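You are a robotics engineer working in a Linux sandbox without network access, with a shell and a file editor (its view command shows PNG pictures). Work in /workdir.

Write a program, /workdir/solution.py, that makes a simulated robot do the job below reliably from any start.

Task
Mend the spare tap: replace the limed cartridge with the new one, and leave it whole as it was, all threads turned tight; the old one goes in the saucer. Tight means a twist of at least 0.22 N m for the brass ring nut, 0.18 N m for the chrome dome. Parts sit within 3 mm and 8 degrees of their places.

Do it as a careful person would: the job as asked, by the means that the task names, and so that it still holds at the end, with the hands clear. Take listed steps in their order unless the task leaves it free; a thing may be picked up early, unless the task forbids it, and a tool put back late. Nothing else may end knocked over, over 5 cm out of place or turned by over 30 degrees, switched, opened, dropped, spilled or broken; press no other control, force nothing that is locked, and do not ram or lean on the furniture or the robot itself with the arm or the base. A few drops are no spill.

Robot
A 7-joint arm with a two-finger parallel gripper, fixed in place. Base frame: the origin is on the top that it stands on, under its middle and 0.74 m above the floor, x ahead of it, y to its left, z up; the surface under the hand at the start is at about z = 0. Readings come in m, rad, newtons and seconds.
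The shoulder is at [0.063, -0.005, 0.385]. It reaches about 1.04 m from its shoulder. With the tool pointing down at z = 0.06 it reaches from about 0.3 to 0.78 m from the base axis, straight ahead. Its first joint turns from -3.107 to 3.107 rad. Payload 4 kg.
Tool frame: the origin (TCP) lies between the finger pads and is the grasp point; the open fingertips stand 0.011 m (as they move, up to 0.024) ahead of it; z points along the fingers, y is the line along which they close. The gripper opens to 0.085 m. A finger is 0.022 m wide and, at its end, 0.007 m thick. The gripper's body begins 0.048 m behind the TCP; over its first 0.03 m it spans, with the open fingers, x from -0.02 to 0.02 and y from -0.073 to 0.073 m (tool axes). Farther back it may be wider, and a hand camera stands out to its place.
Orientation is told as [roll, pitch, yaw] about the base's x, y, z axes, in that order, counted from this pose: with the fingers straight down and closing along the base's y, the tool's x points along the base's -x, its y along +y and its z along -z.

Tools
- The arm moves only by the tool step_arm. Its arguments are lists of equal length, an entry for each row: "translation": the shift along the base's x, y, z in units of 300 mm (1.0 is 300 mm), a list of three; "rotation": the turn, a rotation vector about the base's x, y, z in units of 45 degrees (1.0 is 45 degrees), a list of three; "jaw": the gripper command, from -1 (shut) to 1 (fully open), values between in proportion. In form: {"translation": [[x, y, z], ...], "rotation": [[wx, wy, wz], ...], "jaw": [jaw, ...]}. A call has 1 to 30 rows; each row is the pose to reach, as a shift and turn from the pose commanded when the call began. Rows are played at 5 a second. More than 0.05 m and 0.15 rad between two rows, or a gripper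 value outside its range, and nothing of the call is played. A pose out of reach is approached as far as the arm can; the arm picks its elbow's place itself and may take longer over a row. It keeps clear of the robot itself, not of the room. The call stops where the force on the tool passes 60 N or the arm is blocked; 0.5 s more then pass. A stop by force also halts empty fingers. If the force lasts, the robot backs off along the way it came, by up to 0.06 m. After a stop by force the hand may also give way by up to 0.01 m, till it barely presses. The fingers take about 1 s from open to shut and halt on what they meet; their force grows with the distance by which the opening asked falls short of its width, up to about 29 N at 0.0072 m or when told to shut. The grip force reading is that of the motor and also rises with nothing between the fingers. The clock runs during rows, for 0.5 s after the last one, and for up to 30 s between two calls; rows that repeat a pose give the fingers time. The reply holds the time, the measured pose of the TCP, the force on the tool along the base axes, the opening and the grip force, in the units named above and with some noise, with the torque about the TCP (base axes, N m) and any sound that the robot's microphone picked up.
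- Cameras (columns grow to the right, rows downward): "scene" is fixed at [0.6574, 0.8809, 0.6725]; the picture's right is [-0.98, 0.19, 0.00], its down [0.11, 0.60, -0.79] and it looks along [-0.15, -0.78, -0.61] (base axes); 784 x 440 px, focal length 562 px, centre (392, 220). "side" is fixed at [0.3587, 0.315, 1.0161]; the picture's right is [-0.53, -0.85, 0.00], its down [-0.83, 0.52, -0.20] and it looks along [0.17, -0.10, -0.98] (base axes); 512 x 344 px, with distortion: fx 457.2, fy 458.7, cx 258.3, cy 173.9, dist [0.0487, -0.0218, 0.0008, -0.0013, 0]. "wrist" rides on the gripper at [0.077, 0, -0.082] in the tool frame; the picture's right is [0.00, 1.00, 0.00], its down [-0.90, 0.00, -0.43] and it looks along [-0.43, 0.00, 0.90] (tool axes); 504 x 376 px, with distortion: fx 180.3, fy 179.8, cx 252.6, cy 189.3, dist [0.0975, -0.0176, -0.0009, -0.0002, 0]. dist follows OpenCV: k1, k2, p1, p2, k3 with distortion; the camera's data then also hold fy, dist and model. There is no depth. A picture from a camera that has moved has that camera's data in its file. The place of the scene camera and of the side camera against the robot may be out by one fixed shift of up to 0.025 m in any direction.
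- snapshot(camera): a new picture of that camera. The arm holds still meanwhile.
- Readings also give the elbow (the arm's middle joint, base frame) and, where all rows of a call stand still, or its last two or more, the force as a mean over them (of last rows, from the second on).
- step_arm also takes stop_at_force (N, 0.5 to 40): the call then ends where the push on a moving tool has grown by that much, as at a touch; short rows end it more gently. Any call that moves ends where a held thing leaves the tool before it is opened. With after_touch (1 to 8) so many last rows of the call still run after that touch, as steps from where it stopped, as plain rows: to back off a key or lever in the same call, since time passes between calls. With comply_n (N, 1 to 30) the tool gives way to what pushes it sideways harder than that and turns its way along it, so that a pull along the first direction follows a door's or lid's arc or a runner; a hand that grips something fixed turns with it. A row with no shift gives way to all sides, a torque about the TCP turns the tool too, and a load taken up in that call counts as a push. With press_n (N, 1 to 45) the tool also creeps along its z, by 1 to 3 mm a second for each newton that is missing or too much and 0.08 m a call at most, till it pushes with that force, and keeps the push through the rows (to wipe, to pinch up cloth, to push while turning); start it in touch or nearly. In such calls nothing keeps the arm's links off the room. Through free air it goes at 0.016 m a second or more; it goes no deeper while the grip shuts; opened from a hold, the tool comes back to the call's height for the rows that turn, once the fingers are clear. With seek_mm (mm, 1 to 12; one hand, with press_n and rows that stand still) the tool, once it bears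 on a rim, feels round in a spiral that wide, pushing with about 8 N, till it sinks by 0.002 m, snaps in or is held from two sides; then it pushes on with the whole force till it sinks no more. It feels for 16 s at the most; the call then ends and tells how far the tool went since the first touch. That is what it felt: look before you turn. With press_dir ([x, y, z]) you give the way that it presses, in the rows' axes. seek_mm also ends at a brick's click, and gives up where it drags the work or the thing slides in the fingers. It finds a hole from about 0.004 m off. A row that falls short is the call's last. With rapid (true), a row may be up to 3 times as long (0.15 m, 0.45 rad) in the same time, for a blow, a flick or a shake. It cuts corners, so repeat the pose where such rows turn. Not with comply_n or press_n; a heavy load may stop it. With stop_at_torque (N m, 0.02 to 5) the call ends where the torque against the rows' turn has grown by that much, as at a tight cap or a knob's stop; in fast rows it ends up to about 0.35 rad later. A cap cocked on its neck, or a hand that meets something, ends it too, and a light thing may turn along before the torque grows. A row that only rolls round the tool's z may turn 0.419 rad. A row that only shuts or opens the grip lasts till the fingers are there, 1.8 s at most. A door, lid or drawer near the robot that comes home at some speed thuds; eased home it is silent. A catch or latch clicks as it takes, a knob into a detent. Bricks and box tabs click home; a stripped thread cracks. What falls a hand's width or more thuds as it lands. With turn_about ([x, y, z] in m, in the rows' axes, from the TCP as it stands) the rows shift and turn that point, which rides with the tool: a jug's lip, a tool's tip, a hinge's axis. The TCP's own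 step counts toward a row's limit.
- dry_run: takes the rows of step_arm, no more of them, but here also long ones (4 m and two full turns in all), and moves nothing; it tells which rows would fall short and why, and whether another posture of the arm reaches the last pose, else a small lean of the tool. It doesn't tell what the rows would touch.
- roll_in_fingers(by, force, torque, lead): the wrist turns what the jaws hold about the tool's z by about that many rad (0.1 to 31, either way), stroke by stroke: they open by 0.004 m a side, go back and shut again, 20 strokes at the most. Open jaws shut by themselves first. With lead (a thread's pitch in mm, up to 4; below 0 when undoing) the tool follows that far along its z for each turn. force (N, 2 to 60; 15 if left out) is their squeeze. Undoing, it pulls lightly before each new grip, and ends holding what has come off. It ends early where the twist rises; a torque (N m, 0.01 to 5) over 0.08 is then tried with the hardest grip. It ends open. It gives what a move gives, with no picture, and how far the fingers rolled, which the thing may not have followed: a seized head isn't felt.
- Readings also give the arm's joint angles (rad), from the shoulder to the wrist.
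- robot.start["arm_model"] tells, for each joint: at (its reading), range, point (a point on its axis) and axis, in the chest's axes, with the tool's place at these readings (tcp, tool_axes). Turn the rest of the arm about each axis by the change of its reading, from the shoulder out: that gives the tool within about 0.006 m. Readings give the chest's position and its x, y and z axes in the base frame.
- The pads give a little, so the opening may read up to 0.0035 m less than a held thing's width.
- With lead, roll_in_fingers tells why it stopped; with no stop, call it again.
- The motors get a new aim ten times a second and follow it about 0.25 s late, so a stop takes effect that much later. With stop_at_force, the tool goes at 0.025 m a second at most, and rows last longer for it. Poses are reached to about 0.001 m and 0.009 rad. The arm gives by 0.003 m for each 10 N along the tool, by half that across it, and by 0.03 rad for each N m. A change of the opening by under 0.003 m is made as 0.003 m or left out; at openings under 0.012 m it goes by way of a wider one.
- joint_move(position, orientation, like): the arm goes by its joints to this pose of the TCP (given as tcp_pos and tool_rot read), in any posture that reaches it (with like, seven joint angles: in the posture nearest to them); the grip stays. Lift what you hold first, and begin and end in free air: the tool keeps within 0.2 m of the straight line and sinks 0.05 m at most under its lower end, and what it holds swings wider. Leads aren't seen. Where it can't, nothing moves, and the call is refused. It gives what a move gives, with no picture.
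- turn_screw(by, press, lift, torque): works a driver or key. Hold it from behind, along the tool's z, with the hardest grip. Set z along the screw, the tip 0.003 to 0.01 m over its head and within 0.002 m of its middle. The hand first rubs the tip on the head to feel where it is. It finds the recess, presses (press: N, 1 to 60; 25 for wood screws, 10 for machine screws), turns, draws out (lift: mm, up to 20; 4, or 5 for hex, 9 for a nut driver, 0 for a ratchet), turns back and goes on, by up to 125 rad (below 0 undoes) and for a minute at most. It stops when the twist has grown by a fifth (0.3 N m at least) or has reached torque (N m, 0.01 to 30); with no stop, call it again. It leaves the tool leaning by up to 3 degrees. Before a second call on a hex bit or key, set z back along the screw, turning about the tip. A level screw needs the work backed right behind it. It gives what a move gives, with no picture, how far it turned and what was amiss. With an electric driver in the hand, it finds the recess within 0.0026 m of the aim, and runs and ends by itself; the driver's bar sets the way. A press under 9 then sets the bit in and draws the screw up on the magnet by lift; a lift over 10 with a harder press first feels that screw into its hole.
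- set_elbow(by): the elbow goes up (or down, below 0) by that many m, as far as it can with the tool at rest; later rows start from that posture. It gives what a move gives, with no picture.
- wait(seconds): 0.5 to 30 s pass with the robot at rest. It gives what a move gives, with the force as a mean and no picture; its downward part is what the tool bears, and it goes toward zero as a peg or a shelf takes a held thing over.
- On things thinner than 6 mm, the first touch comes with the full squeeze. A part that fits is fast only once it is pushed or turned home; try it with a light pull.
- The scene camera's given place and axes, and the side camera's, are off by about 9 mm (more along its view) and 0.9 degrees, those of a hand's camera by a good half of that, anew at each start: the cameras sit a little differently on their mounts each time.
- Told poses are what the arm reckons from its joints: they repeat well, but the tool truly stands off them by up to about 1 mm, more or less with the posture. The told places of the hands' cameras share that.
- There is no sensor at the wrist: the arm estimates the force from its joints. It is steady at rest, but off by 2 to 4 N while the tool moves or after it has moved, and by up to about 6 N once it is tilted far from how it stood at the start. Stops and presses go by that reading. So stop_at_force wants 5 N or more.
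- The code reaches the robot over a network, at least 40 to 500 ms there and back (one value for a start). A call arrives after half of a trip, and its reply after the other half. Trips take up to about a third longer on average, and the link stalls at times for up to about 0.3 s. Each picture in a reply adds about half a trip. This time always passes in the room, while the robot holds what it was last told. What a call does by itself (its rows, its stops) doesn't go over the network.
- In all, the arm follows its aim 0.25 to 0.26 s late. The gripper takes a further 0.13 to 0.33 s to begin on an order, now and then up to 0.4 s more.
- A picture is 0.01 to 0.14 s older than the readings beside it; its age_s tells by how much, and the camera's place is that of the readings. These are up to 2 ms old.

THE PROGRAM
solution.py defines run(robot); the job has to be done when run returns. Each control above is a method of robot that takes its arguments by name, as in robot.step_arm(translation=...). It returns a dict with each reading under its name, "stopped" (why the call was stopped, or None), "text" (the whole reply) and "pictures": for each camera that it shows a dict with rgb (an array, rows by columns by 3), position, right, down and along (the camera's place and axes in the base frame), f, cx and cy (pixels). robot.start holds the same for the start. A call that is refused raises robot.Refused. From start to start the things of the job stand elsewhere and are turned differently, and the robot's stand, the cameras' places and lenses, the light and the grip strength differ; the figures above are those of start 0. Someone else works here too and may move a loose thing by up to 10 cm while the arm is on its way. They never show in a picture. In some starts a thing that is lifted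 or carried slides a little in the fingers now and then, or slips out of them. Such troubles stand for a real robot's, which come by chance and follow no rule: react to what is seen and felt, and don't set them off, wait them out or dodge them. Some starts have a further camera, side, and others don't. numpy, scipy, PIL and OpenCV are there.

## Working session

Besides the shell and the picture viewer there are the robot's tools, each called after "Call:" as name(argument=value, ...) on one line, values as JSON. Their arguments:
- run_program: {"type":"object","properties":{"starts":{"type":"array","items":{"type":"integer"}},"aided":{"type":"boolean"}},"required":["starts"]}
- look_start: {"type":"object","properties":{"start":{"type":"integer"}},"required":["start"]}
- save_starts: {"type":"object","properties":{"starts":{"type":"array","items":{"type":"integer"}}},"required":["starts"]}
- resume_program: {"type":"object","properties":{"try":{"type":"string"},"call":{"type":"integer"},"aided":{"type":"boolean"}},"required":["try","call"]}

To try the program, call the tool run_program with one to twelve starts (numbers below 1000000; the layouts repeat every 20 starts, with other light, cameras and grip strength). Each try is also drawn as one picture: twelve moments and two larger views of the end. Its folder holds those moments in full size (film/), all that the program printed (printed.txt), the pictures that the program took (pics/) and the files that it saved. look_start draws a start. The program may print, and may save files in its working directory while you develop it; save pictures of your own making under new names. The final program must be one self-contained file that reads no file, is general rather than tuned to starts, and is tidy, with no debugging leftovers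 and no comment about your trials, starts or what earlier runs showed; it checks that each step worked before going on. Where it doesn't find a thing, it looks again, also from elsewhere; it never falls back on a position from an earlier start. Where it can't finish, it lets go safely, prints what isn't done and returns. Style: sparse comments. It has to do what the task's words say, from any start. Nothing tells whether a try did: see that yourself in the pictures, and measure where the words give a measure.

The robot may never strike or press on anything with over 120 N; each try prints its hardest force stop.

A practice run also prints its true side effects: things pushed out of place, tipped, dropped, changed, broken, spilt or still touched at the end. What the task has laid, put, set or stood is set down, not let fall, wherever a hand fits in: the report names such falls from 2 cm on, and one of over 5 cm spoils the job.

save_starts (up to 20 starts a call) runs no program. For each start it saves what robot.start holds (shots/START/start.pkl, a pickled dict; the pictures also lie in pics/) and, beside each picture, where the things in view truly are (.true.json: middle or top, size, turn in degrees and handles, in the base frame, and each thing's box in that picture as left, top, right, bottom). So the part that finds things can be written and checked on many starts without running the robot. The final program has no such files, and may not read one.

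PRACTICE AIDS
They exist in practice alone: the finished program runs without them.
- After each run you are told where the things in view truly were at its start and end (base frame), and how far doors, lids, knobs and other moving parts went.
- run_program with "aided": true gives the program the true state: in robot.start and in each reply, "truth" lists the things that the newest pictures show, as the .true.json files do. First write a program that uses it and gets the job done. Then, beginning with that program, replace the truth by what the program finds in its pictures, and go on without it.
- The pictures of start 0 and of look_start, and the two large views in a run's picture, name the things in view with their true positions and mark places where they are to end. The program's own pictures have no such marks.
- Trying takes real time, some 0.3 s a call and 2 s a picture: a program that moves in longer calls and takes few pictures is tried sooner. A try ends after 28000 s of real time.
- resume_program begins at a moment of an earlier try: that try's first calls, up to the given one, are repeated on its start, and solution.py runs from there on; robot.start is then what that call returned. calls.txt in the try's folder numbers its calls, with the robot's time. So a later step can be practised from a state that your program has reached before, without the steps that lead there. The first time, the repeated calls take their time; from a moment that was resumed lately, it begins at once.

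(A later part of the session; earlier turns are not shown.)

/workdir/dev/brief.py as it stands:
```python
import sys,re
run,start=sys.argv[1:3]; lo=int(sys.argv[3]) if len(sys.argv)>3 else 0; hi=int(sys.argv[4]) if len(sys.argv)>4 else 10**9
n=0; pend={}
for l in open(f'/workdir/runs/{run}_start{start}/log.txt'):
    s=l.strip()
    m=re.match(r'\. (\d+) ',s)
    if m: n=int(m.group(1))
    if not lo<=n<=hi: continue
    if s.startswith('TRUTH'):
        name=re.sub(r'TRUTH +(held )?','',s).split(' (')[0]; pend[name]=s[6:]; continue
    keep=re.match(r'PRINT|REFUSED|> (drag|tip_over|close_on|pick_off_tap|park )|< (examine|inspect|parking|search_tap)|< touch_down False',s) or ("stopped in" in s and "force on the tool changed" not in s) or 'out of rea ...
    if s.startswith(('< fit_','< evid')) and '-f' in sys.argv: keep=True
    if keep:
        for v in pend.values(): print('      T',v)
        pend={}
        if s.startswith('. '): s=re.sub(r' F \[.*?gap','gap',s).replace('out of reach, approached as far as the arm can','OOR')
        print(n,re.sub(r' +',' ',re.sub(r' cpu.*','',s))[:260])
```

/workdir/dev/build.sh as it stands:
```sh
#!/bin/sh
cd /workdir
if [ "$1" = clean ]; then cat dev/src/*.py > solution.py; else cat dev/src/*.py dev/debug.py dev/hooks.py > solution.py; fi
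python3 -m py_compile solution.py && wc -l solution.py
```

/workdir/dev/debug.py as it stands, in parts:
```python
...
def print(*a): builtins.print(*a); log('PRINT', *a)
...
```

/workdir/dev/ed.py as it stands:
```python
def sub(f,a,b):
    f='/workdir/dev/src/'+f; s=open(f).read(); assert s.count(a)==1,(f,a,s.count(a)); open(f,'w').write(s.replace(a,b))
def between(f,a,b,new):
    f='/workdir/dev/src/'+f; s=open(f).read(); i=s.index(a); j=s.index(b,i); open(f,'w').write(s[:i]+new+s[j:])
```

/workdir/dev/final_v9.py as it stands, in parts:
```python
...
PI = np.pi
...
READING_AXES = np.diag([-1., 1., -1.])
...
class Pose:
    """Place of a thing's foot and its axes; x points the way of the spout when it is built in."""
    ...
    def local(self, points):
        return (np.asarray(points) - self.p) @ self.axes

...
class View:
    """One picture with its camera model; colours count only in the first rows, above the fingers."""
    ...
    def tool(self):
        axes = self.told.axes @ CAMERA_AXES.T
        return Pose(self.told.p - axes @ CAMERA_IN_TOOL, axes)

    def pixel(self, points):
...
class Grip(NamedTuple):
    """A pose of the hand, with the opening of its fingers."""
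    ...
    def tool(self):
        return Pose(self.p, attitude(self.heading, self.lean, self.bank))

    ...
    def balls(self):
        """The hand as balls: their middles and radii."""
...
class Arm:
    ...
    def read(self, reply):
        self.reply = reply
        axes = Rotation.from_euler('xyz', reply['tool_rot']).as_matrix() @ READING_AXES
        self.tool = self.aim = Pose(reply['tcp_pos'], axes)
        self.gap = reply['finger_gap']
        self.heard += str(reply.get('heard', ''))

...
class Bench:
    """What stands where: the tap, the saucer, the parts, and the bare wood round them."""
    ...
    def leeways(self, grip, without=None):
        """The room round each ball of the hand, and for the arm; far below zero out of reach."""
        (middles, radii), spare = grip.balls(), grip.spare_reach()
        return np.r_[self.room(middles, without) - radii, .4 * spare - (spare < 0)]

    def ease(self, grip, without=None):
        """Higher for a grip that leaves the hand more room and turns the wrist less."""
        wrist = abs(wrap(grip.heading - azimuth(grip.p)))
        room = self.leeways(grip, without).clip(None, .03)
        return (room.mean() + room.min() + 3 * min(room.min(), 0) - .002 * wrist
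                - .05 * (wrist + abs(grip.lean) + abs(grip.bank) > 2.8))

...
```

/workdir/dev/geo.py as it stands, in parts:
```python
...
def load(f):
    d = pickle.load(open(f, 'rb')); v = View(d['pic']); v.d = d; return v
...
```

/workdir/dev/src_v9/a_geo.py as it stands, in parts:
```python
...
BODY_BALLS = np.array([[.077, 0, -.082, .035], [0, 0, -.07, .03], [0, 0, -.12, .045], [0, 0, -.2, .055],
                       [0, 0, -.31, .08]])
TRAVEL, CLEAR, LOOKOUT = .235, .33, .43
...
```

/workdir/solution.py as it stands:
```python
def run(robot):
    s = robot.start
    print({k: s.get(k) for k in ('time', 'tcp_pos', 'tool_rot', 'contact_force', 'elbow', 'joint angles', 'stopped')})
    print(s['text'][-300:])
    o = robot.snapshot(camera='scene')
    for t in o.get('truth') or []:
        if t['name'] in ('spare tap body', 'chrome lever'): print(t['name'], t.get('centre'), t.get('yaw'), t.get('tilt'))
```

```bash
cd /workdir; ls runs/053_start1008/pics runs/053_start1008/film; cat > /tmp/g.py <<'EOF'
exec(open('/workdir/dev/final_v9.py').read())
np.set_printoptions(precision=4,suppress=True)
b=Bench.__new__(Bench); b.tap=Pose([.49,.291,0],np.radians(9)); b.saucer=Pose([.818,.402,0]); b.parts=[]; b.middle=b.tap.p; b.bare=np.ones((261,261))
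for p in ([.4584,.4846,.0393],[.4458,.4465,.0473],[.4458,.4465,.1073]):
  for o in (.033,.045):
    g=Grip(np.array(p),2.826-PI,0.,o,.873)
    print(abs(g.tool.axes-Rotation.from_euler('xyz',[-.873,0,2.826]).as_matrix()@READING_AXES).max().round(3),b.leeways(g),round(b.ease(g),4))
  print(g.balls()[0][[3,7,8,9,10,11]])
EOF
python3 /tmp/g.py
```

```text
runs/053_start1008/film:
00_1448s.png
01_1448s.png
02_1448s.png
03_1454s.png
04_1454s.png
05_1454s.png
06_1454s.png
07_1454s.png
08_1454s.png
09_1454s.png
10_1454s.png
11_1454s.png

runs/053_start1008/pics:
638_scene.json
638_scene.png
0.0 [0.124  0.1294 0.1017 0.0523 0.1474 0.1529 0.1304 0.1145 0.0249 0.0612
 0.0397 0.0075 0.0137 0.0623] 0.032
0.0 [0.1205 0.126  0.0983 0.0506 0.1509 0.1563 0.1344 0.117  0.0249 0.0612
 0.0397 0.0075 0.0137 0.0623] 0.032
[[0.4373 0.4199 0.036 ]
 [0.4557 0.4764 0.1069]
 [0.5121 0.401  0.092 ]
 [0.4418 0.4336 0.0843]
 [0.4299 0.3972 0.1164]
 [0.4108 0.3389 0.1678]]
0.0 [0.0883 0.0938 0.0661 0.0166 0.1118 0.1173 0.0963 0.0879 0.0075 0.0355
 0.0246 0.0073 0.0413 0.0492] 0.0304
0.0 [0.0849 0.0904 0.0626 0.0149 0.1155 0.121  0.1007 0.0907 0.0075 0.0355
 0.0246 0.0073 0.0413 0.0492] 0.0302
[[0.4247 0.3818 0.044 ]
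 [0.4431 0.4383 0.1149]
 [0.4995 0.3629 0.1   ]
 [0.4292 0.3955 0.0923]
 [0.4173 0.3591 0.1244]
 [0.3982 0.3008 0.1758]]
0.0 [0.0938 0.099  0.0777 0.0493 0.1281 0.133  0.122  0.103  0.0075 0.0609
 0.0246 0.0223 0.0784 0.0492] 0.0326
0.0 [0.0891 0.0944 0.0725 0.0464 0.1334 0.1381 0.1275 0.1046 0.0075 0.0609
 0.0246 0.0223 0.0784 0.0492] 0.0326
[[0.4247 0.3818 0.104 ]
 [0.4431 0.4383 0.1749]
 [0.4995 0.3629 0.16  ]
 [0.4292 0.3955 0.1523]
 [0.4173 0.3591 0.1844]
 [0.3982 0.3008 0.2358]]
```

```bash
cd /workdir; python3 - <<'EOF'
import json
exec(open('/workdir/dev/final_v9.py').read())
im=cv2.imread('runs/053_start1008/pics/638_scene.png'); j=json.load(open('runs/053_start1008/pics/638_scene.json')); j['rgb']=im
v=View(j,rows=440); S=4
big=cv2.resize(np.clip(255*(im/255.)**.5,0,255).astype(np.uint8),None,fx=S,fy=S,interpolation=cv2.INTER_CUBIC); plain=big.copy()
g=Grip(np.array([.4425,.4506,.0459]),2.817-PI,0.,.033,.876)
for m,r in zip(*g.balls()):
    px=(v.pixel(m)+.5)*S; cv2.circle(big,tuple(int(a) for a in px),int(r*j['f']*S/v.camera.local(m)[2]),(0,255,0),1)
c=lambda a:a[300:1400,1200:2100]
cv2.imwrite('/tmp/a.png',np.hstack([c(plain),c(big)]))
EOF
```

```text
(no output)
```

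View /tmp/a.png

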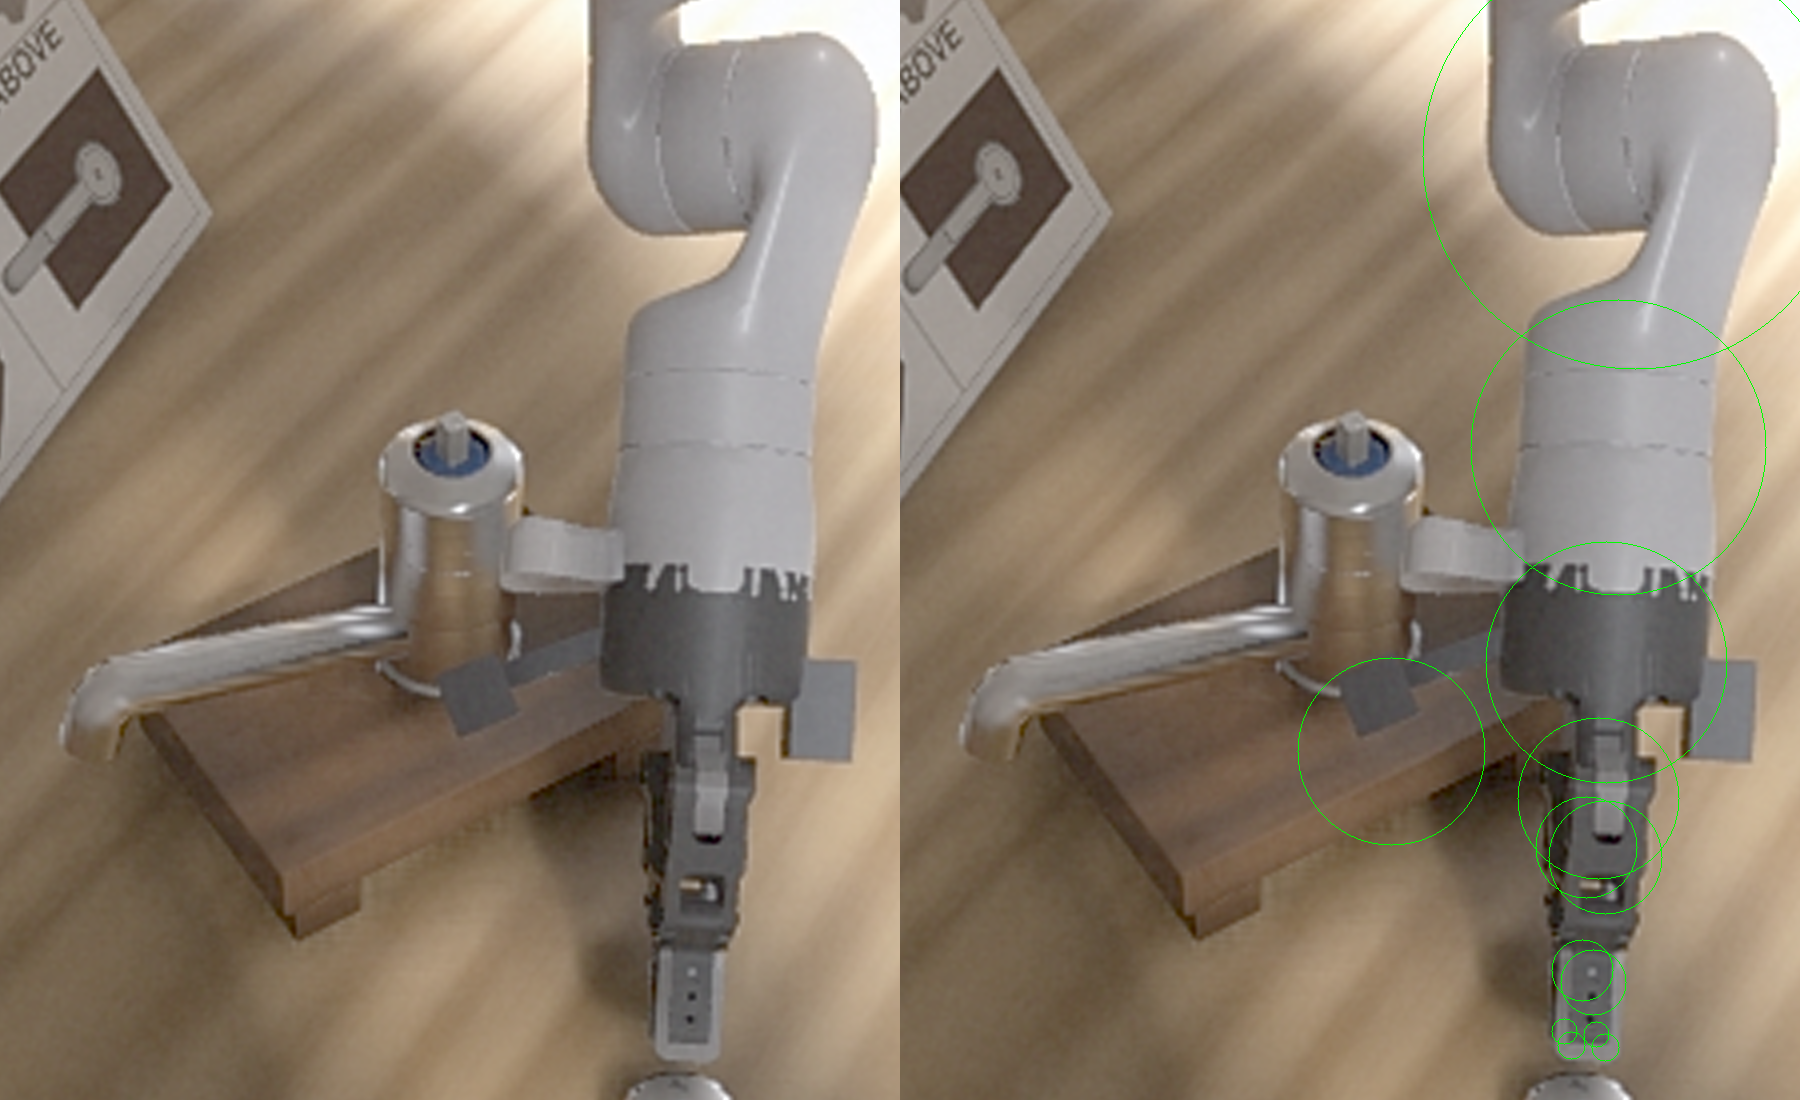

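```bash
cd /workdir; cat > /tmp/e.py <<'EOF'
exec(open('dev/ed.py').read())
sub('a_geo.py', """                       [0, 0, -.31, .08]])""", """                       [0, 0, -.31, .08], [.056, .028, -.16, .026], [.056, -.028, -.16, .026], [-.043, 0, -.105, .025]])""")
EOF
python3 /tmp/e.py; dev/build.sh clean; awk 'length>120' solution.py; sed -i 's#dev/final_v9.py#solution.py#' /tmp/g.py; python3 /tmp/g.py | grep -A1 "^0.0"
python3 - <<'EOF'
import json
exec(open('/workdir/solution.py').read())
im=cv2.imread('runs/053_start1008/pics/638_scene.png'); j=json.load(open('runs/053_start1008/pics/638_scene.json')); j['rgb']=im
v=View(j,rows=440); S=4
big=cv2.resize(np.clip(255*(im/255.)**.5,0,255).astype(np.uint8),None,fx=S,fy=S,interpolation=cv2.INTER_CUBIC)
g=Grip(np.array([.4425,.4506,.0459]),2.817-PI,0.,.033,.876)
for m,r in zip(*g.balls()):
    px=(v.pixel(m)+.5)*S; cv2.circle(big,tuple(int(a) for a in px),int(r*j['f']*S/v.camera.local(m)[2]),(0,255,0),1)
cv2.imwrite('/tmp/a.png',big[600:1300,1400:2150])
EOF
```

```text
1651 solution.py
0.0 [ 0.124   0.1294  0.1017  0.0523  0.1474  0.1529  0.1304  0.1145  0.0249
  0.0612  0.0397  0.0075  0.0137 -0.0081  0.0215  0.0738  0.0623] -0.01
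0.0 [ 0.1205  0.126   0.0983  0.0506  0.1509  0.1563  0.1344  0.117   0.0249
  0.0612  0.0397  0.0075  0.0137 -0.0081  0.0215  0.0738  0.0623] -0.01
--
0.0 [ 0.0883  0.0938  0.0661  0.0166  0.1118  0.1173  0.0963  0.0879  0.0075
  0.0355  0.0246  0.0073  0.0413 -0.0211 -0.0108  0.0574  0.0492] -0.066
0.0 [ 0.0849  0.0904  0.0626  0.0149  0.1155  0.121   0.1007  0.0907  0.0075
  0.0355  0.0246  0.0073  0.0413 -0.0211 -0.0108  0.0574  0.0492] -0.0661
--
0.0 [ 0.0938  0.099   0.0777  0.0493  0.1281  0.133   0.122   0.103   0.0075
  0.0609  0.0246  0.0223  0.0784 -0.0211  0.0183  0.0887  0.0492] -0.0626
0.0 [ 0.0891  0.0944  0.0725  0.0464  0.1334  0.1381  0.1275  0.1046  0.0075
  0.0609  0.0246  0.0223  0.0784 -0.0211  0.0183  0.0887  0.0492] -0.0626
```

View /tmp/a.png

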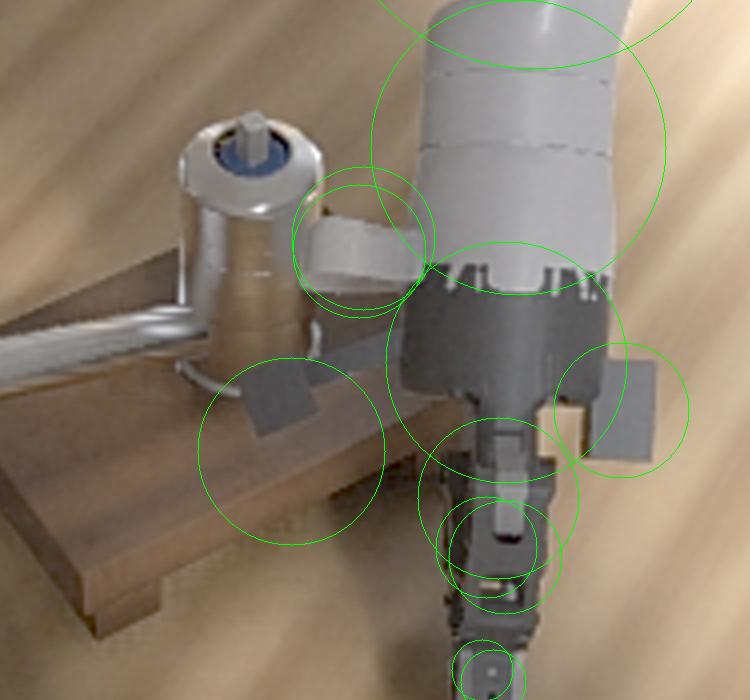

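```bash
cd /workdir; cat dev/hooks_drill.py; echo -----; cat dev/hooks_storm.py
```

```text
before(Hand, 'let_go', extra_look('recover'))
# --- drop drill
DRILL = ['lever'] * 4
def drill(job):
    arm, hand = job.arm, job.hand
    rng = np.random.default_rng(int(abs(arm.robot.start['tcp_pos'][1]) * 1e4) + 1)
    job.attempt('survey', job.survey)
    need = [p for p in job.parts if p.name in DRILL]
    last = max([job.parts.index(p) for p in need if p.in_tap] + [-1])
    for p in job.parts[:min(last + 1, 3)]:
        if not job.attempt('off', job.take_off, p): return
    for name in DRILL:
        part = [p for p in job.parts if p.name == name][0]
        def toss():
            job.take(part)
            for _ in range(200):
                p = job.bench.tap.p + np.r_[rng.uniform(-.2, .2, 2), 0]
                if job.bench.bare_at(p) > .15 and Grip(flat(p, .2), azimuth(p), .9).spare_reach() > 0 and norm(p - job.bench.tap.p) > .03: break
            lean = rng.uniform(-.6, 1.1); h = azimuth(p) + rng.uniform(-1, 1) * .7
            arm.travel(flat(p, .235), h, lean)
            if job.bench.room(p, part) > .1: arm.go(flat(p, rng.uniform(.12, .235)))
            hand.part = None; arm.set_fingers(.085); arm.robot.wait(seconds=1); arm.withdraw()
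        if not job.attempt('toss', toss): return
        extra_look('tossed')(None)
        t = TRUTH.get(TN[name]); t0 = arm.robot.t
        ok = job.attempt('fetch', hand.fetch, part); t2 = TRUTH.get(TN[name])
        builtins.print(name, t['centre'], t.get('tilt'), '->', ok, t2.get('tilt'), '%.0f s' % (arm.robot.t - t0))
        if not ok: return
Job.run = drill
-----
before(Hand, 'let_go', extra_look('recover'))
# --- emulated slips all through the job
SLIP = dict(left=None, rng=None, n=0, P=.3, most=6)
def arm_slip(hand):
    if SLIP['rng'] is None: SLIP['rng'] = np.random.default_rng(int(hand.arm.robot.start['pictures']['wrist']['rgb'].sum()) + SEED)
    r = SLIP['rng']
    high = hand.arm.height > .1
    SLIP['left'] = r.uniform(.0 if high else .1, .45 if high else .65) if r.random() < SLIP['P'] and SLIP['n'] < SLIP['most'] else None
before(Hand, 'lift', arm_slip)
_play = Arm.play
def play(self, rows, **stops):
    hand = JOB[0].hand
    if SLIP['left'] is not None and hand.part and not hand.part.in_tap and not stops and self.opening == 0:
        cum = np.cumsum(norm(np.diff([self.aim.p] + [r.p for r in rows], axis=0)))
        k = int(np.searchsorted(cum, SLIP['left']))
        if k < len(rows) and k < 27:
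            SLIP['left'] = None; SLIP['n'] += 1
            rows = (list(rows) + [rows[-1]] * 3)[:k + 3]
            shifts, turns = self.offsets(rows)
            self.read(self.robot.step_arm(translation=(shifts / .3).tolist(), rotation=(turns / (PI / 4)).tolist(), jaw=[-1.] * k + [float(2 * (hand.width + .016) / .085 - 1)] * 3))
            _play(self, [self.aim] * 4)
            _, self.bank, pitch = Rotation.from_matrix(self.aim.axes @ POINTING_DOWN).as_euler('ZXY'); self.lean = -pitch
            raise Trouble('SLIP ' + hand.part.name)
        SLIP['left'] -= cum[-1]
    return _play(self, rows, **stops)
Arm.play = play
SEED = 0
_print = print
def print(*a):
    if 'SLIP' in str(a) or 'left the tool' in str(a): log('PRINT', *a)
    else: _print(*[str(x)[:90] for x in a])
```

```bash
cd /workdir; cp -r dev/src dev/src_v10; cp dev/hooks_storm.py dev/hooks.py; dev/build.sh
```

```text
1773 solution.py
```

Call:
run_program(starts=[180,181,182,183,185,187,190,191,193,195,197,199], aided=true)

```text
start 180: the program ran to its end; ended at 2545 s after 897 calls; force stops 0; side effects: none; picture: runs/054_start180/film.png
truly, at the start (base frame, m): spare tap body middle [0.511, 0.239, 0.067], turned -106.0 degrees; new cartridge middle [0.401, 0.024, 0.033], turned -150.0 degrees; chrome dome middle [0.498, 0.194, 0.137], turned -106.0 degrees; chrome lever middle [0.508, 0.229, 0.173], turned -106.0 degrees; scrap top [0.772, 0.332, 0.005], turned -108.0 degrees; spare tap leaflet middle [0.585, -0.141, 0.133], turned -146.0 degrees
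truly, at the end (base frame, m): spare tap body middle [0.511, 0.238, 0.067], turned -106.0 degrees; new cartridge middle [0.498, 0.192, 0.139], turned -107.0 degrees; chrome dome middle [0.498, 0.193, 0.137], turned 113.0 degrees; chrome lever middle [0.508, 0.228, 0.173], turned -105.0 degrees; limed cartridge middle [0.773, 0.329, 0.038], turned -65.0 degrees; scrap top [0.772, 0.332, 0.005], turned -108.0 degrees; saucer middle [0.772, 0.332, 0.011], turned -108.0 degrees
Done.
t 2544.6 calls 897 pics 134

start 181: the program ran to its end; ended at 1437 s after 546 calls; force stops 0; side effects: none; picture: runs/054_start181/film.png
truly, at the start (base frame, m): spare tap body middle [0.468, -0.118, 0.067], turned 149.0 degrees; new cartridge middle [0.21, -0.195, 0.033], turned 170.0 degrees; chrome dome middle [0.428, -0.094, 0.137], turned 149.0 degrees; chrome lever middle [0.459, -0.113, 0.173], turned 149.0 degrees; scrap top [0.738, -0.199, 0.005], turned 170.0 degrees
truly, at the end (base frame, m): spare tap body middle [0.468, -0.118, 0.067], turned 149.0 degrees; new cartridge middle [0.427, -0.093, 0.139], turned 149.0 degrees; chrome dome middle [0.428, -0.094, 0.137], turned 50.0 degrees; chrome lever middle [0.459, -0.114, 0.173], turned 148.0 degrees; limed cartridge middle [0.734, -0.199, 0.038], turned 164.0 degrees; scrap top [0.738, -0.199, 0.005], turned 170.0 degrees; saucer middle [0.738, -0.199, 0.011], turned 170.0 degrees
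Done.
t 1436.5 calls 546 pics 75

start 182: the program ran to its end; ended at 1843 s after 675 calls; force stops 0; side effects: none; picture: runs/054_start182/film.png
truly, at the start (base frame, m): spare tap body middle [0.61, 0.098, 0.067], turned -137.0 degrees; new cartridge middle [0.432, 0.038, 0.033], turned -129.0 degrees; chrome dome middle [0.576, 0.066, 0.137], turned -137.0 degrees; chrome lever middle [0.602, 0.091, 0.173], turned -137.0 degrees; scrap top [0.809, 0.334, 0.005], turned -114.0 degrees
truly, at the end (base frame, m): spare tap body middle [0.61, 0.098, 0.067], turned -137.0 degrees; new cartridge middle [0.575, 0.065, 0.139], turned -138.0 degrees; chrome dome middle [0.576, 0.066, 0.137], turned 81.0 degrees; chrome lever middle [0.602, 0.091, 0.173], turned -137.0 degrees; limed cartridge middle [0.81, 0.333, 0.038], turned -156.0 degrees; scrap top [0.809, 0.334, 0.005], turned -114.0 degrees; saucer middle [0.809, 0.334, 0.011], turned -114.0 degrees
Done.
t 1842.8 calls 675 pics 101

start 183: the program ran to its end; ended at 1301 s after 531 calls; force stops 0; side effects: none; picture: runs/054_start183/film.png
truly, at the start (base frame, m): spare tap body middle [0.554, 0.108, 0.067], turned -104.0 degrees; new cartridge middle [0.358, -0.034, 0.033], turned -140.0 degrees; chrome dome middle [0.543, 0.063, 0.137], turned -104.0 degrees; chrome lever middle [0.551, 0.098, 0.173], turned -104.0 degrees; scrap top [0.737, 0.27, 0.005], turned -133.0 degrees; spare tap leaflet middle [0.561, -0.225, 0.133], turned -136.0 degrees
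truly, at the end (base frame, m): spare tap body middle [0.553, 0.108, 0.067], turned -104.0 degrees; new cartridge middle [0.542, 0.061, 0.139], turned -105.0 degrees; chrome dome middle [0.542, 0.063, 0.137], turned -54.0 degrees; chrome lever middle [0.551, 0.098, 0.173], turned -104.0 degrees; limed cartridge middle [0.737, 0.268, 0.038], turned -68.0 degrees; scrap top [0.737, 0.27, 0.005], turned -133.0 degrees; saucer middle [0.737, 0.27, 0.011], turned -133.0 degrees
Done.
t 1300.8 calls 531 pics 74

start 185: the program ran to its end; ended at 1186 s after 463 calls; force stops 0; side effects: none; picture: runs/054_start185/film.png
truly, at the start (base frame, m): spare tap body middle [0.05, 0.497, 0.067], turned -113.0 degrees; new cartridge middle [0.131, 0.251, 0.033], turned -73.0 degrees; chrome dome middle [0.032, 0.454, 0.137], turned -113.0 degrees; chrome lever middle [0.046, 0.488, 0.173], turned -113.0 degrees; scrap top [0.139, 0.793, 0.005], turned -55.0 degrees; spare tap leaflet middle [0.334, 0.27, 0.133], turned -93.0 degrees
truly, at the end (base frame, m): spare tap body middle [0.05, 0.497, 0.067], turned -113.0 degrees; new cartridge middle [0.031, 0.453, 0.139], turned -114.0 degrees; chrome dome middle [0.032, 0.454, 0.137], turned -47.0 degrees; chrome lever middle [0.046, 0.488, 0.173], turned -113.0 degrees; limed cartridge middle [0.137, 0.791, 0.038], turned -95.0 degrees; scrap top [0.139, 0.793, 0.005], turned -55.0 degrees; saucer middle [0.139, 0.793, 0.011], turned -55.0 degrees
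Done.
t 1185.8 calls 460 pics 58

start 187: the program ran to its end; ended at 1319 s after 541 calls; force stops 0; side effects: none; picture: runs/054_start187/film.png
truly, at the start (base frame, m): spare tap body middle [0.494, 0.279, 0.067], turned -122.0 degrees; new cartridge middle [0.389, 0.064, 0.033], turned -137.0 degrees; chrome dome middle [0.47, 0.239, 0.137], turned -122.0 degrees; chrome lever middle [0.489, 0.27, 0.173], turned -122.0 degrees; scrap top [0.774, 0.367, 0.005], turned -159.0 degrees
truly, at the end (base frame, m): spare tap body middle [0.494, 0.278, 0.067], turned -121.0 degrees; new cartridge middle [0.468, 0.237, 0.139], turned -123.0 degrees; chrome dome middle [0.469, 0.238, 0.137], turned -95.0 degrees; chrome lever middle [0.488, 0.269, 0.173], turned -121.0 degrees; limed cartridge middle [0.775, 0.368, 0.038], turned -153.0 degrees; scrap top [0.774, 0.367, 0.005], turned -159.0 degrees; saucer middle [0.774, 0.367, 0.011], turned -159.0 degrees; spare tap leaflet middle [0.569, -0.067, 0.133], turned -129.0 degrees
Done.
t 1318.6 calls 541 pics 75

start 190: the program ran to its end; ended at 1552 s after 595 calls; force stops 0; side effects: none; picture: runs/054_start190/film.png
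truly, at the start (base frame, m): spare tap body middle [0.588, 0.194, 0.067], turned -139.0 degrees; new cartridge middle [0.432, 0.098, 0.033], turned -145.0 degrees; chrome dome middle [0.553, 0.164, 0.137], turned -139.0 degrees; chrome lever middle [0.58, 0.188, 0.173], turned -139.0 degrees; scrap top [0.815, 0.447, 0.005], turned -146.0 degrees
truly, at the end (base frame, m): spare tap body middle [0.588, 0.194, 0.067], turned -139.0 degrees; new cartridge middle [0.551, 0.163, 0.139], turned -140.0 degrees; chrome dome middle [0.552, 0.164, 0.137], turned -34.0 degrees; chrome lever middle [0.579, 0.188, 0.173], turned -138.0 degrees; limed cartridge middle [0.813, 0.445, 0.038], turned -149.0 degrees; scrap top [0.815, 0.447, 0.005], turned -146.0 degrees; saucer middle [0.815, 0.447, 0.011], turned -146.0 degrees; spare tap leaflet middle [0.724, -0.001, 0.133], turned -139.0 degrees
Done.
t 1552.1 calls 595 pics 84

start 191: the program ran to its end; ended at 4578 s after 1491 calls; force stops 0; side effects: tp new was dropped, not set down; tp worn was dropped, not set down; picture: runs/054_start191/film.png
truly, at the start (base frame, m): spare tap body middle [0.519, 0.233, 0.067], turned -123.0 degrees; new cartridge middle [0.357, 0.097, 0.033], turned -123.0 degrees; chrome dome middle [0.493, 0.194, 0.137], turned -123.0 degrees; chrome lever middle [0.513, 0.225, 0.173], turned -123.0 degrees; scrap top [0.721, 0.369, 0.005], turned -153.0 degrees; spare tap leaflet middle [0.597, -0.045, 0.133], turned -129.0 degrees
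truly, at the end (base frame, m): spare tap body middle [0.519, 0.233, 0.067], turned -123.0 degrees; new cartridge middle [0.493, 0.193, 0.139], turned -123.0 degrees; chrome dome middle [0.493, 0.194, 0.137], turned -90.0 degrees; chrome lever middle [0.513, 0.225, 0.173], turned -123.0 degrees; limed cartridge middle [0.719, 0.368, 0.038], turned -151.0 degrees; scrap top [0.721, 0.369, 0.005], turned -153.0 degrees; saucer middle [0.721, 0.369, 0.011], turned -153.0 degrees; spare tap leaflet middle [0.597, -0.045, 0.133], turned -129.0 degrees
fit the new cartridge: the new cartridge was not found
fit the new cartridge: the new cartridge was not found
fit the new cartridge: the new cartridge was not found
Done.
t 4578.3 calls 1491 pics 275

start 193: the program ran to its end; ended at 1280 s after 531 calls; force stops 0; side effects: none; picture: runs/054_start193/film.png
truly, at the start (base frame, m): spare tap body middle [0.583, 0.227, 0.067], turned -126.0 degrees; new cartridge middle [0.41, 0.093, 0.033], turned -128.0 degrees; chrome dome middle [0.556, 0.189, 0.137], turned -126.0 degrees; chrome lever middle [0.577, 0.219, 0.173], turned -126.0 degrees; scrap top [0.776, 0.39, 0.005], turned -129.0 degrees; spare tap leaflet middle [0.736, 0.06, 0.133], turned -132.0 degrees
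truly, at the end (base frame, m): spare tap body middle [0.583, 0.227, 0.067], turned -126.0 degrees; new cartridge middle [0.556, 0.188, 0.139], turned -126.0 degrees; chrome dome middle [0.556, 0.189, 0.137], turned -80.0 degrees; chrome lever middle [0.577, 0.219, 0.173], turned -125.0 degrees; limed cartridge middle [0.776, 0.389, 0.038], turned -151.0 degrees; scrap top [0.776, 0.39, 0.005], turned -129.0 degrees; spare tap leaflet middle [0.736, 0.06, 0.133], turned -132.0 degrees; saucer middle [0.776, 0.39, 0.011], turned -129.0 degrees
Done.
t 1280.1 calls 531 pics 77

start 195: the program ran to its end; ended at 1170 s after 501 calls; force stops 0; side effects: none; picture: runs/054_start195/film.png
truly, at the start (base frame, m): spare tap body middle [0.467, 0.127, 0.067], turned -124.0 degrees; new cartridge middle [0.354, -0.041, 0.033], turned -131.0 degrees; chrome dome middle [0.44, 0.088, 0.137], turned -124.0 degrees; chrome lever middle [0.461, 0.119, 0.173], turned -124.0 degrees; scrap top [0.64, 0.268, 0.005], turned -146.0 degrees; spare tap leaflet middle [0.521, -0.198, 0.133], turned -137.0 degrees
truly, at the end (base frame, m): spare tap body middle [0.466, 0.127, 0.067], turned -125.0 degrees; new cartridge middle [0.439, 0.088, 0.139], turned -126.0 degrees; chrome dome middle [0.44, 0.089, 0.137], turned -102.0 degrees; chrome lever middle [0.461, 0.118, 0.173], turned -126.0 degrees; limed cartridge middle [0.639, 0.267, 0.038], turned -155.0 degrees; scrap top [0.64, 0.268, 0.005], turned -146.0 degrees; saucer middle [0.64, 0.268, 0.011], turned -146.0 degrees
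Done.
t 1170.3 calls 501 pics 67

start 197: the program ran to its end; ended at 2233 s after 691 calls; force stops 0; side effects: tp dome on the floor; picture: runs/054_start197/film.png
truly, at the start (base frame, m): spare tap body middle [0.494, 0.314, 0.067], turned -113.0 degrees; new cartridge middle [0.376, 0.177, 0.033], turned -142.0 degrees; chrome dome middle [0.476, 0.271, 0.137], turned -113.0 degrees; chrome lever middle [0.49, 0.305, 0.173], turned -113.0 degrees; scrap top [0.686, 0.472, 0.005], turned -131.0 degrees
truly, at the end (base frame, m): spare tap body middle [0.494, 0.314, 0.067], turned -113.0 degrees; new cartridge middle [0.376, 0.177, 0.033], turned -142.0 degrees; brass ring nut middle [0.476, 0.271, 0.134], turned -113.0 degrees; chrome dome middle [-0.944, 0.732, -0.721], turned 75.0 degrees; chrome lever middle [0.336, 0.392, 0.016], turned -100.0 degrees; limed cartridge middle [0.476, 0.27, 0.139], turned -113.0 degrees; scrap top [0.686, 0.472, 0.005], turned -131.0 degrees; spare tap leaflet middle [0.687, 0.093, 0.133], turned -136.0 degrees
take off the dome: the dome was not found
take off the dome: the dome was not found
take off the dome: the dome was not found
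take off the dome: the dome was not found
Not done: take off the dome; take off the nut; put the old cartridge in the saucer; fit the new cart
t 2232.9 calls 691 pics 174

start 199: the program ran to its end; ended at 4493 s after 1226 calls; force stops 0; side effects: none; picture: runs/054_start199/film.png
truly, at the start (base frame, m): spare tap body middle [0.388, 0.257, 0.067], turned 21.0 degrees; new cartridge middle [0.645, 0.297, 0.033], turned 7.0 degrees; chrome dome middle [0.431, 0.274, 0.137], turned 21.0 degrees; chrome lever middle [0.397, 0.261, 0.173], turned 21.0 degrees; scrap top [0.105, 0.341, 0.005], turned 27.0 degrees; spare tap leaflet middle [0.47, 0.53, 0.133], turned 0.0 degrees; saucer middle [0.105, 0.341, 0.011], turned 27.0 degrees
truly, at the end (base frame, m): spare tap body middle [0.387, 0.257, 0.067], turned 21.0 degrees; new cartridge middle [0.432, 0.274, 0.139], turned 18.0 degrees; chrome dome middle [0.431, 0.274, 0.137], turned 39.0 degrees; chrome lever middle [0.397, 0.261, 0.173], turned 21.0 degrees; limed cartridge middle [0.104, 0.344, 0.038], turned 83.0 degrees; scrap top [0.105, 0.341, 0.005], turned 27.0 degrees; saucer middle [0.105, 0.341, 0.011], turned 27.0 degrees
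fit the nut: the nut does not turn tight
fit the lever: the lever does not come to stand
Done.
t 4493.0 calls 1226 pics 178
```

```bash
cd /workdir; python3 dev/brief.py 054 191 | cut -c1-170 | grep -v "inspect True\|< parking\|> park\|close_on" | awk '/SLIP new/{f=1} f' | head -70; echo ......; grep -n "SLIP\|PRINT" runs/054_start199/log.txt
```

```text
676 PRINT fit the new cartridge: SLIP new cartridge
716 < examine ()
729 < examine ()
741 < examine (dome)
752 < examine ()
764 < examine ()
764 PRINT fit the new cartridge: the new cartridge was not found
784 < search_tap P(0.4938 0.1941 0.1060 y57.0 t0)
784 > pick_off_tap ( new cartridge P(0.4938 0.1941 0.1060 y57.0 t0))
818 < examine ()
831 < examine ()
843 < examine (dome)
854 < examine ()
866 < examine ()
929 < examine ()
937 < examine ()
954 < examine ()
957 < examine ()
957 PRINT fit the new cartridge: the new cartridge was not found
975 < search_tap P(0.4939 0.1941 0.1060 y56.9 t0)
975 > pick_off_tap ( new cartridge P(0.4939 0.1941 0.1060 y56.9 t0))
1009 < examine ()
1022 < examine ()
1034 < examine (dome)
1045 < examine ()
1057 < examine ()
1120 < examine ()
1128 < examine ()
1145 < examine ()
1148 < examine ()
1148 PRINT fit the new cartridge: the new cartridge was not found
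1166 < search_tap P(0.4939 0.1944 0.1060 y57.0 t0)
1166 > pick_off_tap ( new cartridge P(0.4939 0.1944 0.1060 y57.0 t0))
1198 < examine (new cartridge)
      T held new cartridge ([0.386, 0.084, 0.228], 144.0, 91)
      T  new cartridge ([0.388, 0.051, 0.017], 32.0, 90)
1226 < examine (new cartridge)
      T held new cartridge ([0.387, 0.05, 0.223], 31.0, 90)
      T  new cartridge ([0.444, 0.574, 0.033], 19.0, 0)
1265 < examine (new cartridge)
      T held new cartridge ([0.472, 0.351, 0.033], -47.0, 0)
1285 PRINT fit the new cartridge: SLIP new cartridge
1325 < examine ()
1337 < examine (new cartridge)
      T held new cartridge ([0.493, 0.193, 0.139], -123.0, 0)
      T held brass ring nut ([0.493, 0.194, 0.133], 174.0, 0)
      T held chrome dome ([0.493, 0.194, 0.137], -90.0, 0)
1440 . 1440 step_arm {'stop_at_torque': 0.6} t 4486.6 [0.4933, 0.1943, 0.1464]gap 0.054 q7 0.602 el -0.07 stopped in row 7: the torque grew by the amount asked; the comma
      T held chrome dome ([0.493, 0.194, 0.137], -90.0, 0)
1447 . 1447 step_arm {'stop_at_torque': 0.6} t 4507.1 [0.4937, 0.1946, 0.1461]gap 0.054 q7 0.623 el -0.07 stopped in row 5: the torque grew by the amount asked; the comma
      T held chrome lever ([0.513, 0.225, 0.174], -123.0, 0)
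1491 PRINT Done.
......
130: PRINT take off the lever: SLIP lever
349: PRINT take off the lever: the move was stopped (left the tool)
437: PRINT take off the lever: SLIP lever
1010: PRINT fit the nut: the nut does not turn tight
1332: PRINT fit the lever: SLIP lever
1715: PRINT fit the lever: the lever does not come to stand
2094: PRINT Done.
```

```bash
cd /workdir; python3 dev/brief.py 054 191 660 1230 -f | cut -c1-170 | grep -v "fit_resting" | head -60; grep -n "> examine" runs/054_start191/log.txt | cut -c1-80 | sed -n 1,60p; grep "TRUTH.*new cart" runs/054_start191/log.txt | cut -c1-100 | head -12
```

```text
662 < fit_board (P(0.5049 0.2107 0.0000 y56.8 t0) [0.1663 0.3855 0.1787 0.2481])
665 < inspect True
665 > close_on ( new cartridge G(0.3579 0.0977 0.0740 h5.71 l0.00 o0.034 b0.00) 0.0380)
      T held new cartridge ([0.386, 0.084, 0.019], 79.0, 90)
676 PRINT fit the new cartridge: SLIP new cartridge
683 < fit_board (P(0.5044 0.2107 0.0000 y56.8 t0) [0.1654 0.3828 0.1564 0.247 ])
694 < fit_perched (0.7664 P(0.4876 0.1916 0.1007 y55.4 t11))
694 < evidence 0.6404
716 < evidence 0.7096
716 < examine ()
729 < evidence 0.5716
729 < examine ()
741 < evidence 2.0699
741 < examine (dome)
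752 < evidence 0.1586
752 < examine ()
764 < evidence 0.5568
764 < examine ()
764 PRINT fit the new cartridge: the new cartridge was not found
773 < fit_board (P(0.5046 0.2107 0.0000 y57.0 t0) [0.1809 0.3904 0.1576 0.2562])
784 < fit_perched (0.7427 P(0.4895 0.2008 0.1030 y40.7 t31))
784 < evidence 0.7270
784 < search_tap P(0.4938 0.1941 0.1060 y57.0 t0)
784 > pick_off_tap ( new cartridge P(0.4938 0.1941 0.1060 y57.0 t0))
784 > close_on ( new cartridge G(0.4938 0.1941 0.1690 h1.00 l0.00 o0.085 b0.00) 0.0380)
818 < evidence 0.7656
818 < examine ()
831 < evidence 0.5687
831 < examine ()
843 < evidence 2.2437
843 < examine (dome)
854 < evidence 0.2829
854 < examine ()
866 < evidence 0.6106
866 < examine ()
929 < examine ()
937 < examine ()
954 < evidence 0.0710
954 < examine ()
957 < examine ()
957 PRINT fit the new cartridge: the new cartridge was not found
964 < fit_board (P(0.5047 0.2107 0.0000 y56.9 t0) [0.1595 0.3769 0.1529 0.2402])
975 < fit_perched (0.7329 P(0.4891 0.2007 0.1036 y49.6 t32))
975 < evidence 0.7196
975 < search_tap P(0.4939 0.1941 0.1060 y56.9 t0)
975 > pick_off_tap ( new cartridge P(0.4939 0.1941 0.1060 y56.9 t0))
975 > close_on ( new cartridge G(0.4939 0.1941 0.1690 h0.99 l0.00 o0.085 b0.00) 0.0380)
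1009 < evidence 0.7794
1009 < examine ()
1022 < evidence 0.5692
1022 < examine ()
1034 < evidence 2.1541
1034 < examine (dome)
1045 < evidence 0.3155
1045 < examine ()
1057 < evidence 0.6005
1057 < examine ()
1120 < examine ()
1128 < examine ()
1145 < evidence 0.0543
519:     > examine ( [0.5054 0.3782 0.    ])
538:     > examine ( [0.4974 0.2622 0.    ])
562:     > examine ( [0.7774 0.1342 0.    ])
585:     > examine ( [0.3534 0.2302 0.    ])
604:     > examine ( [0.8094 0.1662 0.    ])
646:     > examine ( [0.7821 0.147  0.    ])
679:     > examine ( [0.5054 0.3782 0.    ])
698:     > examine ( [0.4974 0.2622 0.    ])
722:     > examine ( [0.3574 0.2302 0.    ])
741:     > examine ( [0.8054 0.1942 0.    ])
773:     > examine ( [0.7742 0.1691 0.    ])
806:     > examine ( [0.5054 0.3782 0.    ])
825:     > examine ( [0.8094 0.1542 0.    ])
897:     > examine ( [0.2023 0.3443 0.    ])
968:     > examine ( [0.4438 0.575  0.    ])
1059:     > examine ( [0.4614 0.5582 0.    ])
1216:     > examine ( [0.3854 0.0862 0.    ])
1235:     > examine ( [0.3414 0.0982 0.    ])
1256:     > examine ( [0.5014 0.3782 0.    ])
1276:     > examine ( [0.4974 0.2622 0.    ])
1300:     > examine ( [0.3534 0.0542 0.    ])
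1380:     > examine ( [0.3854 0.0862 0.    ])
1399:     > examine ( [0.3414 0.0982 0.    ])
1420:     > examine ( [0.5054 0.3782 0.    ])
1440:     > examine ( [0.4974 0.2622 0.    ])
1464:     > examine ( [0.3534 0.0542 0.    ])
1536:     > examine ( [0.5454 0.0062 0.    ])
1554:     > examine ( [0.9174 0.1662 0.    ])
1564:     > examine ( [ 0.4014 -0.2498  0.    ])
1589:     > examine ( [0.8374 0.0142 0.    ])
1652:     > examine ( [0.3854 0.0862 0.    ])
1671:     > examine ( [0.3414 0.0982 0.    ])
1692:     > examine ( [0.5054 0.3782 0.    ])
1712:     > examine ( [0.4974 0.2622 0.    ])
1736:     > examine ( [0.3534 0.0542 0.    ])
1808:     > examine ( [0.5454 0.0062 0.    ])
1826:     > examine ( [0.9174 0.1662 0.    ])
1836:     > examine ( [ 0.4054 -0.2498  0.    ])
1861:     > examine ( [0.8374 0.0142 0.    ])
1922:     > examine ( [0.3854 0.0862 0.    ])
1979:     > examine ( [0.3969 0.0553 0.    ])
2047:     > examine ( [0.4437 0.5743 0.    ])
2158:     > examine ( [0.3494 0.0942 0.    ])
2178:     > examine ( [0.4734 0.3582 0.    ])
 TRUTH  new cartridge ([0.357, 0.097, 0.033], -123.0, 0)
    TRUTH held new cartridge ([0.357, 0.097, 0.041], -123.0, 0)
    TRUTH held new cartridge ([0.357, 0.096, 0.194], -123.0, 0)
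    TRUTH held new cartridge ([0.386, 0.084, 0.019], 79.0, 90)
      TRUTH  new cartridge ([0.386, 0.084, 0.019], 137.0, 90)
      TRUTH held new cartridge ([0.386, 0.084, 0.027], 135.0, 90)
      TRUTH held new cartridge ([0.386, 0.084, 0.228], 144.0, 91)
        TRUTH held new cartridge ([0.412, 0.071, 0.227], -91.0, 91)
        TRUTH held new cartridge ([0.396, 0.056, 0.228], 27.0, 91)
        TRUTH held new cartridge ([0.396, 0.056, 0.088], 26.0, 91)
       TRUTH held new cartridge ([0.396, 0.056, 0.019], 27.0, 91)
       TRUTH  new cartridge ([0.388, 0.051, 0.017], 32.0, 90)
```

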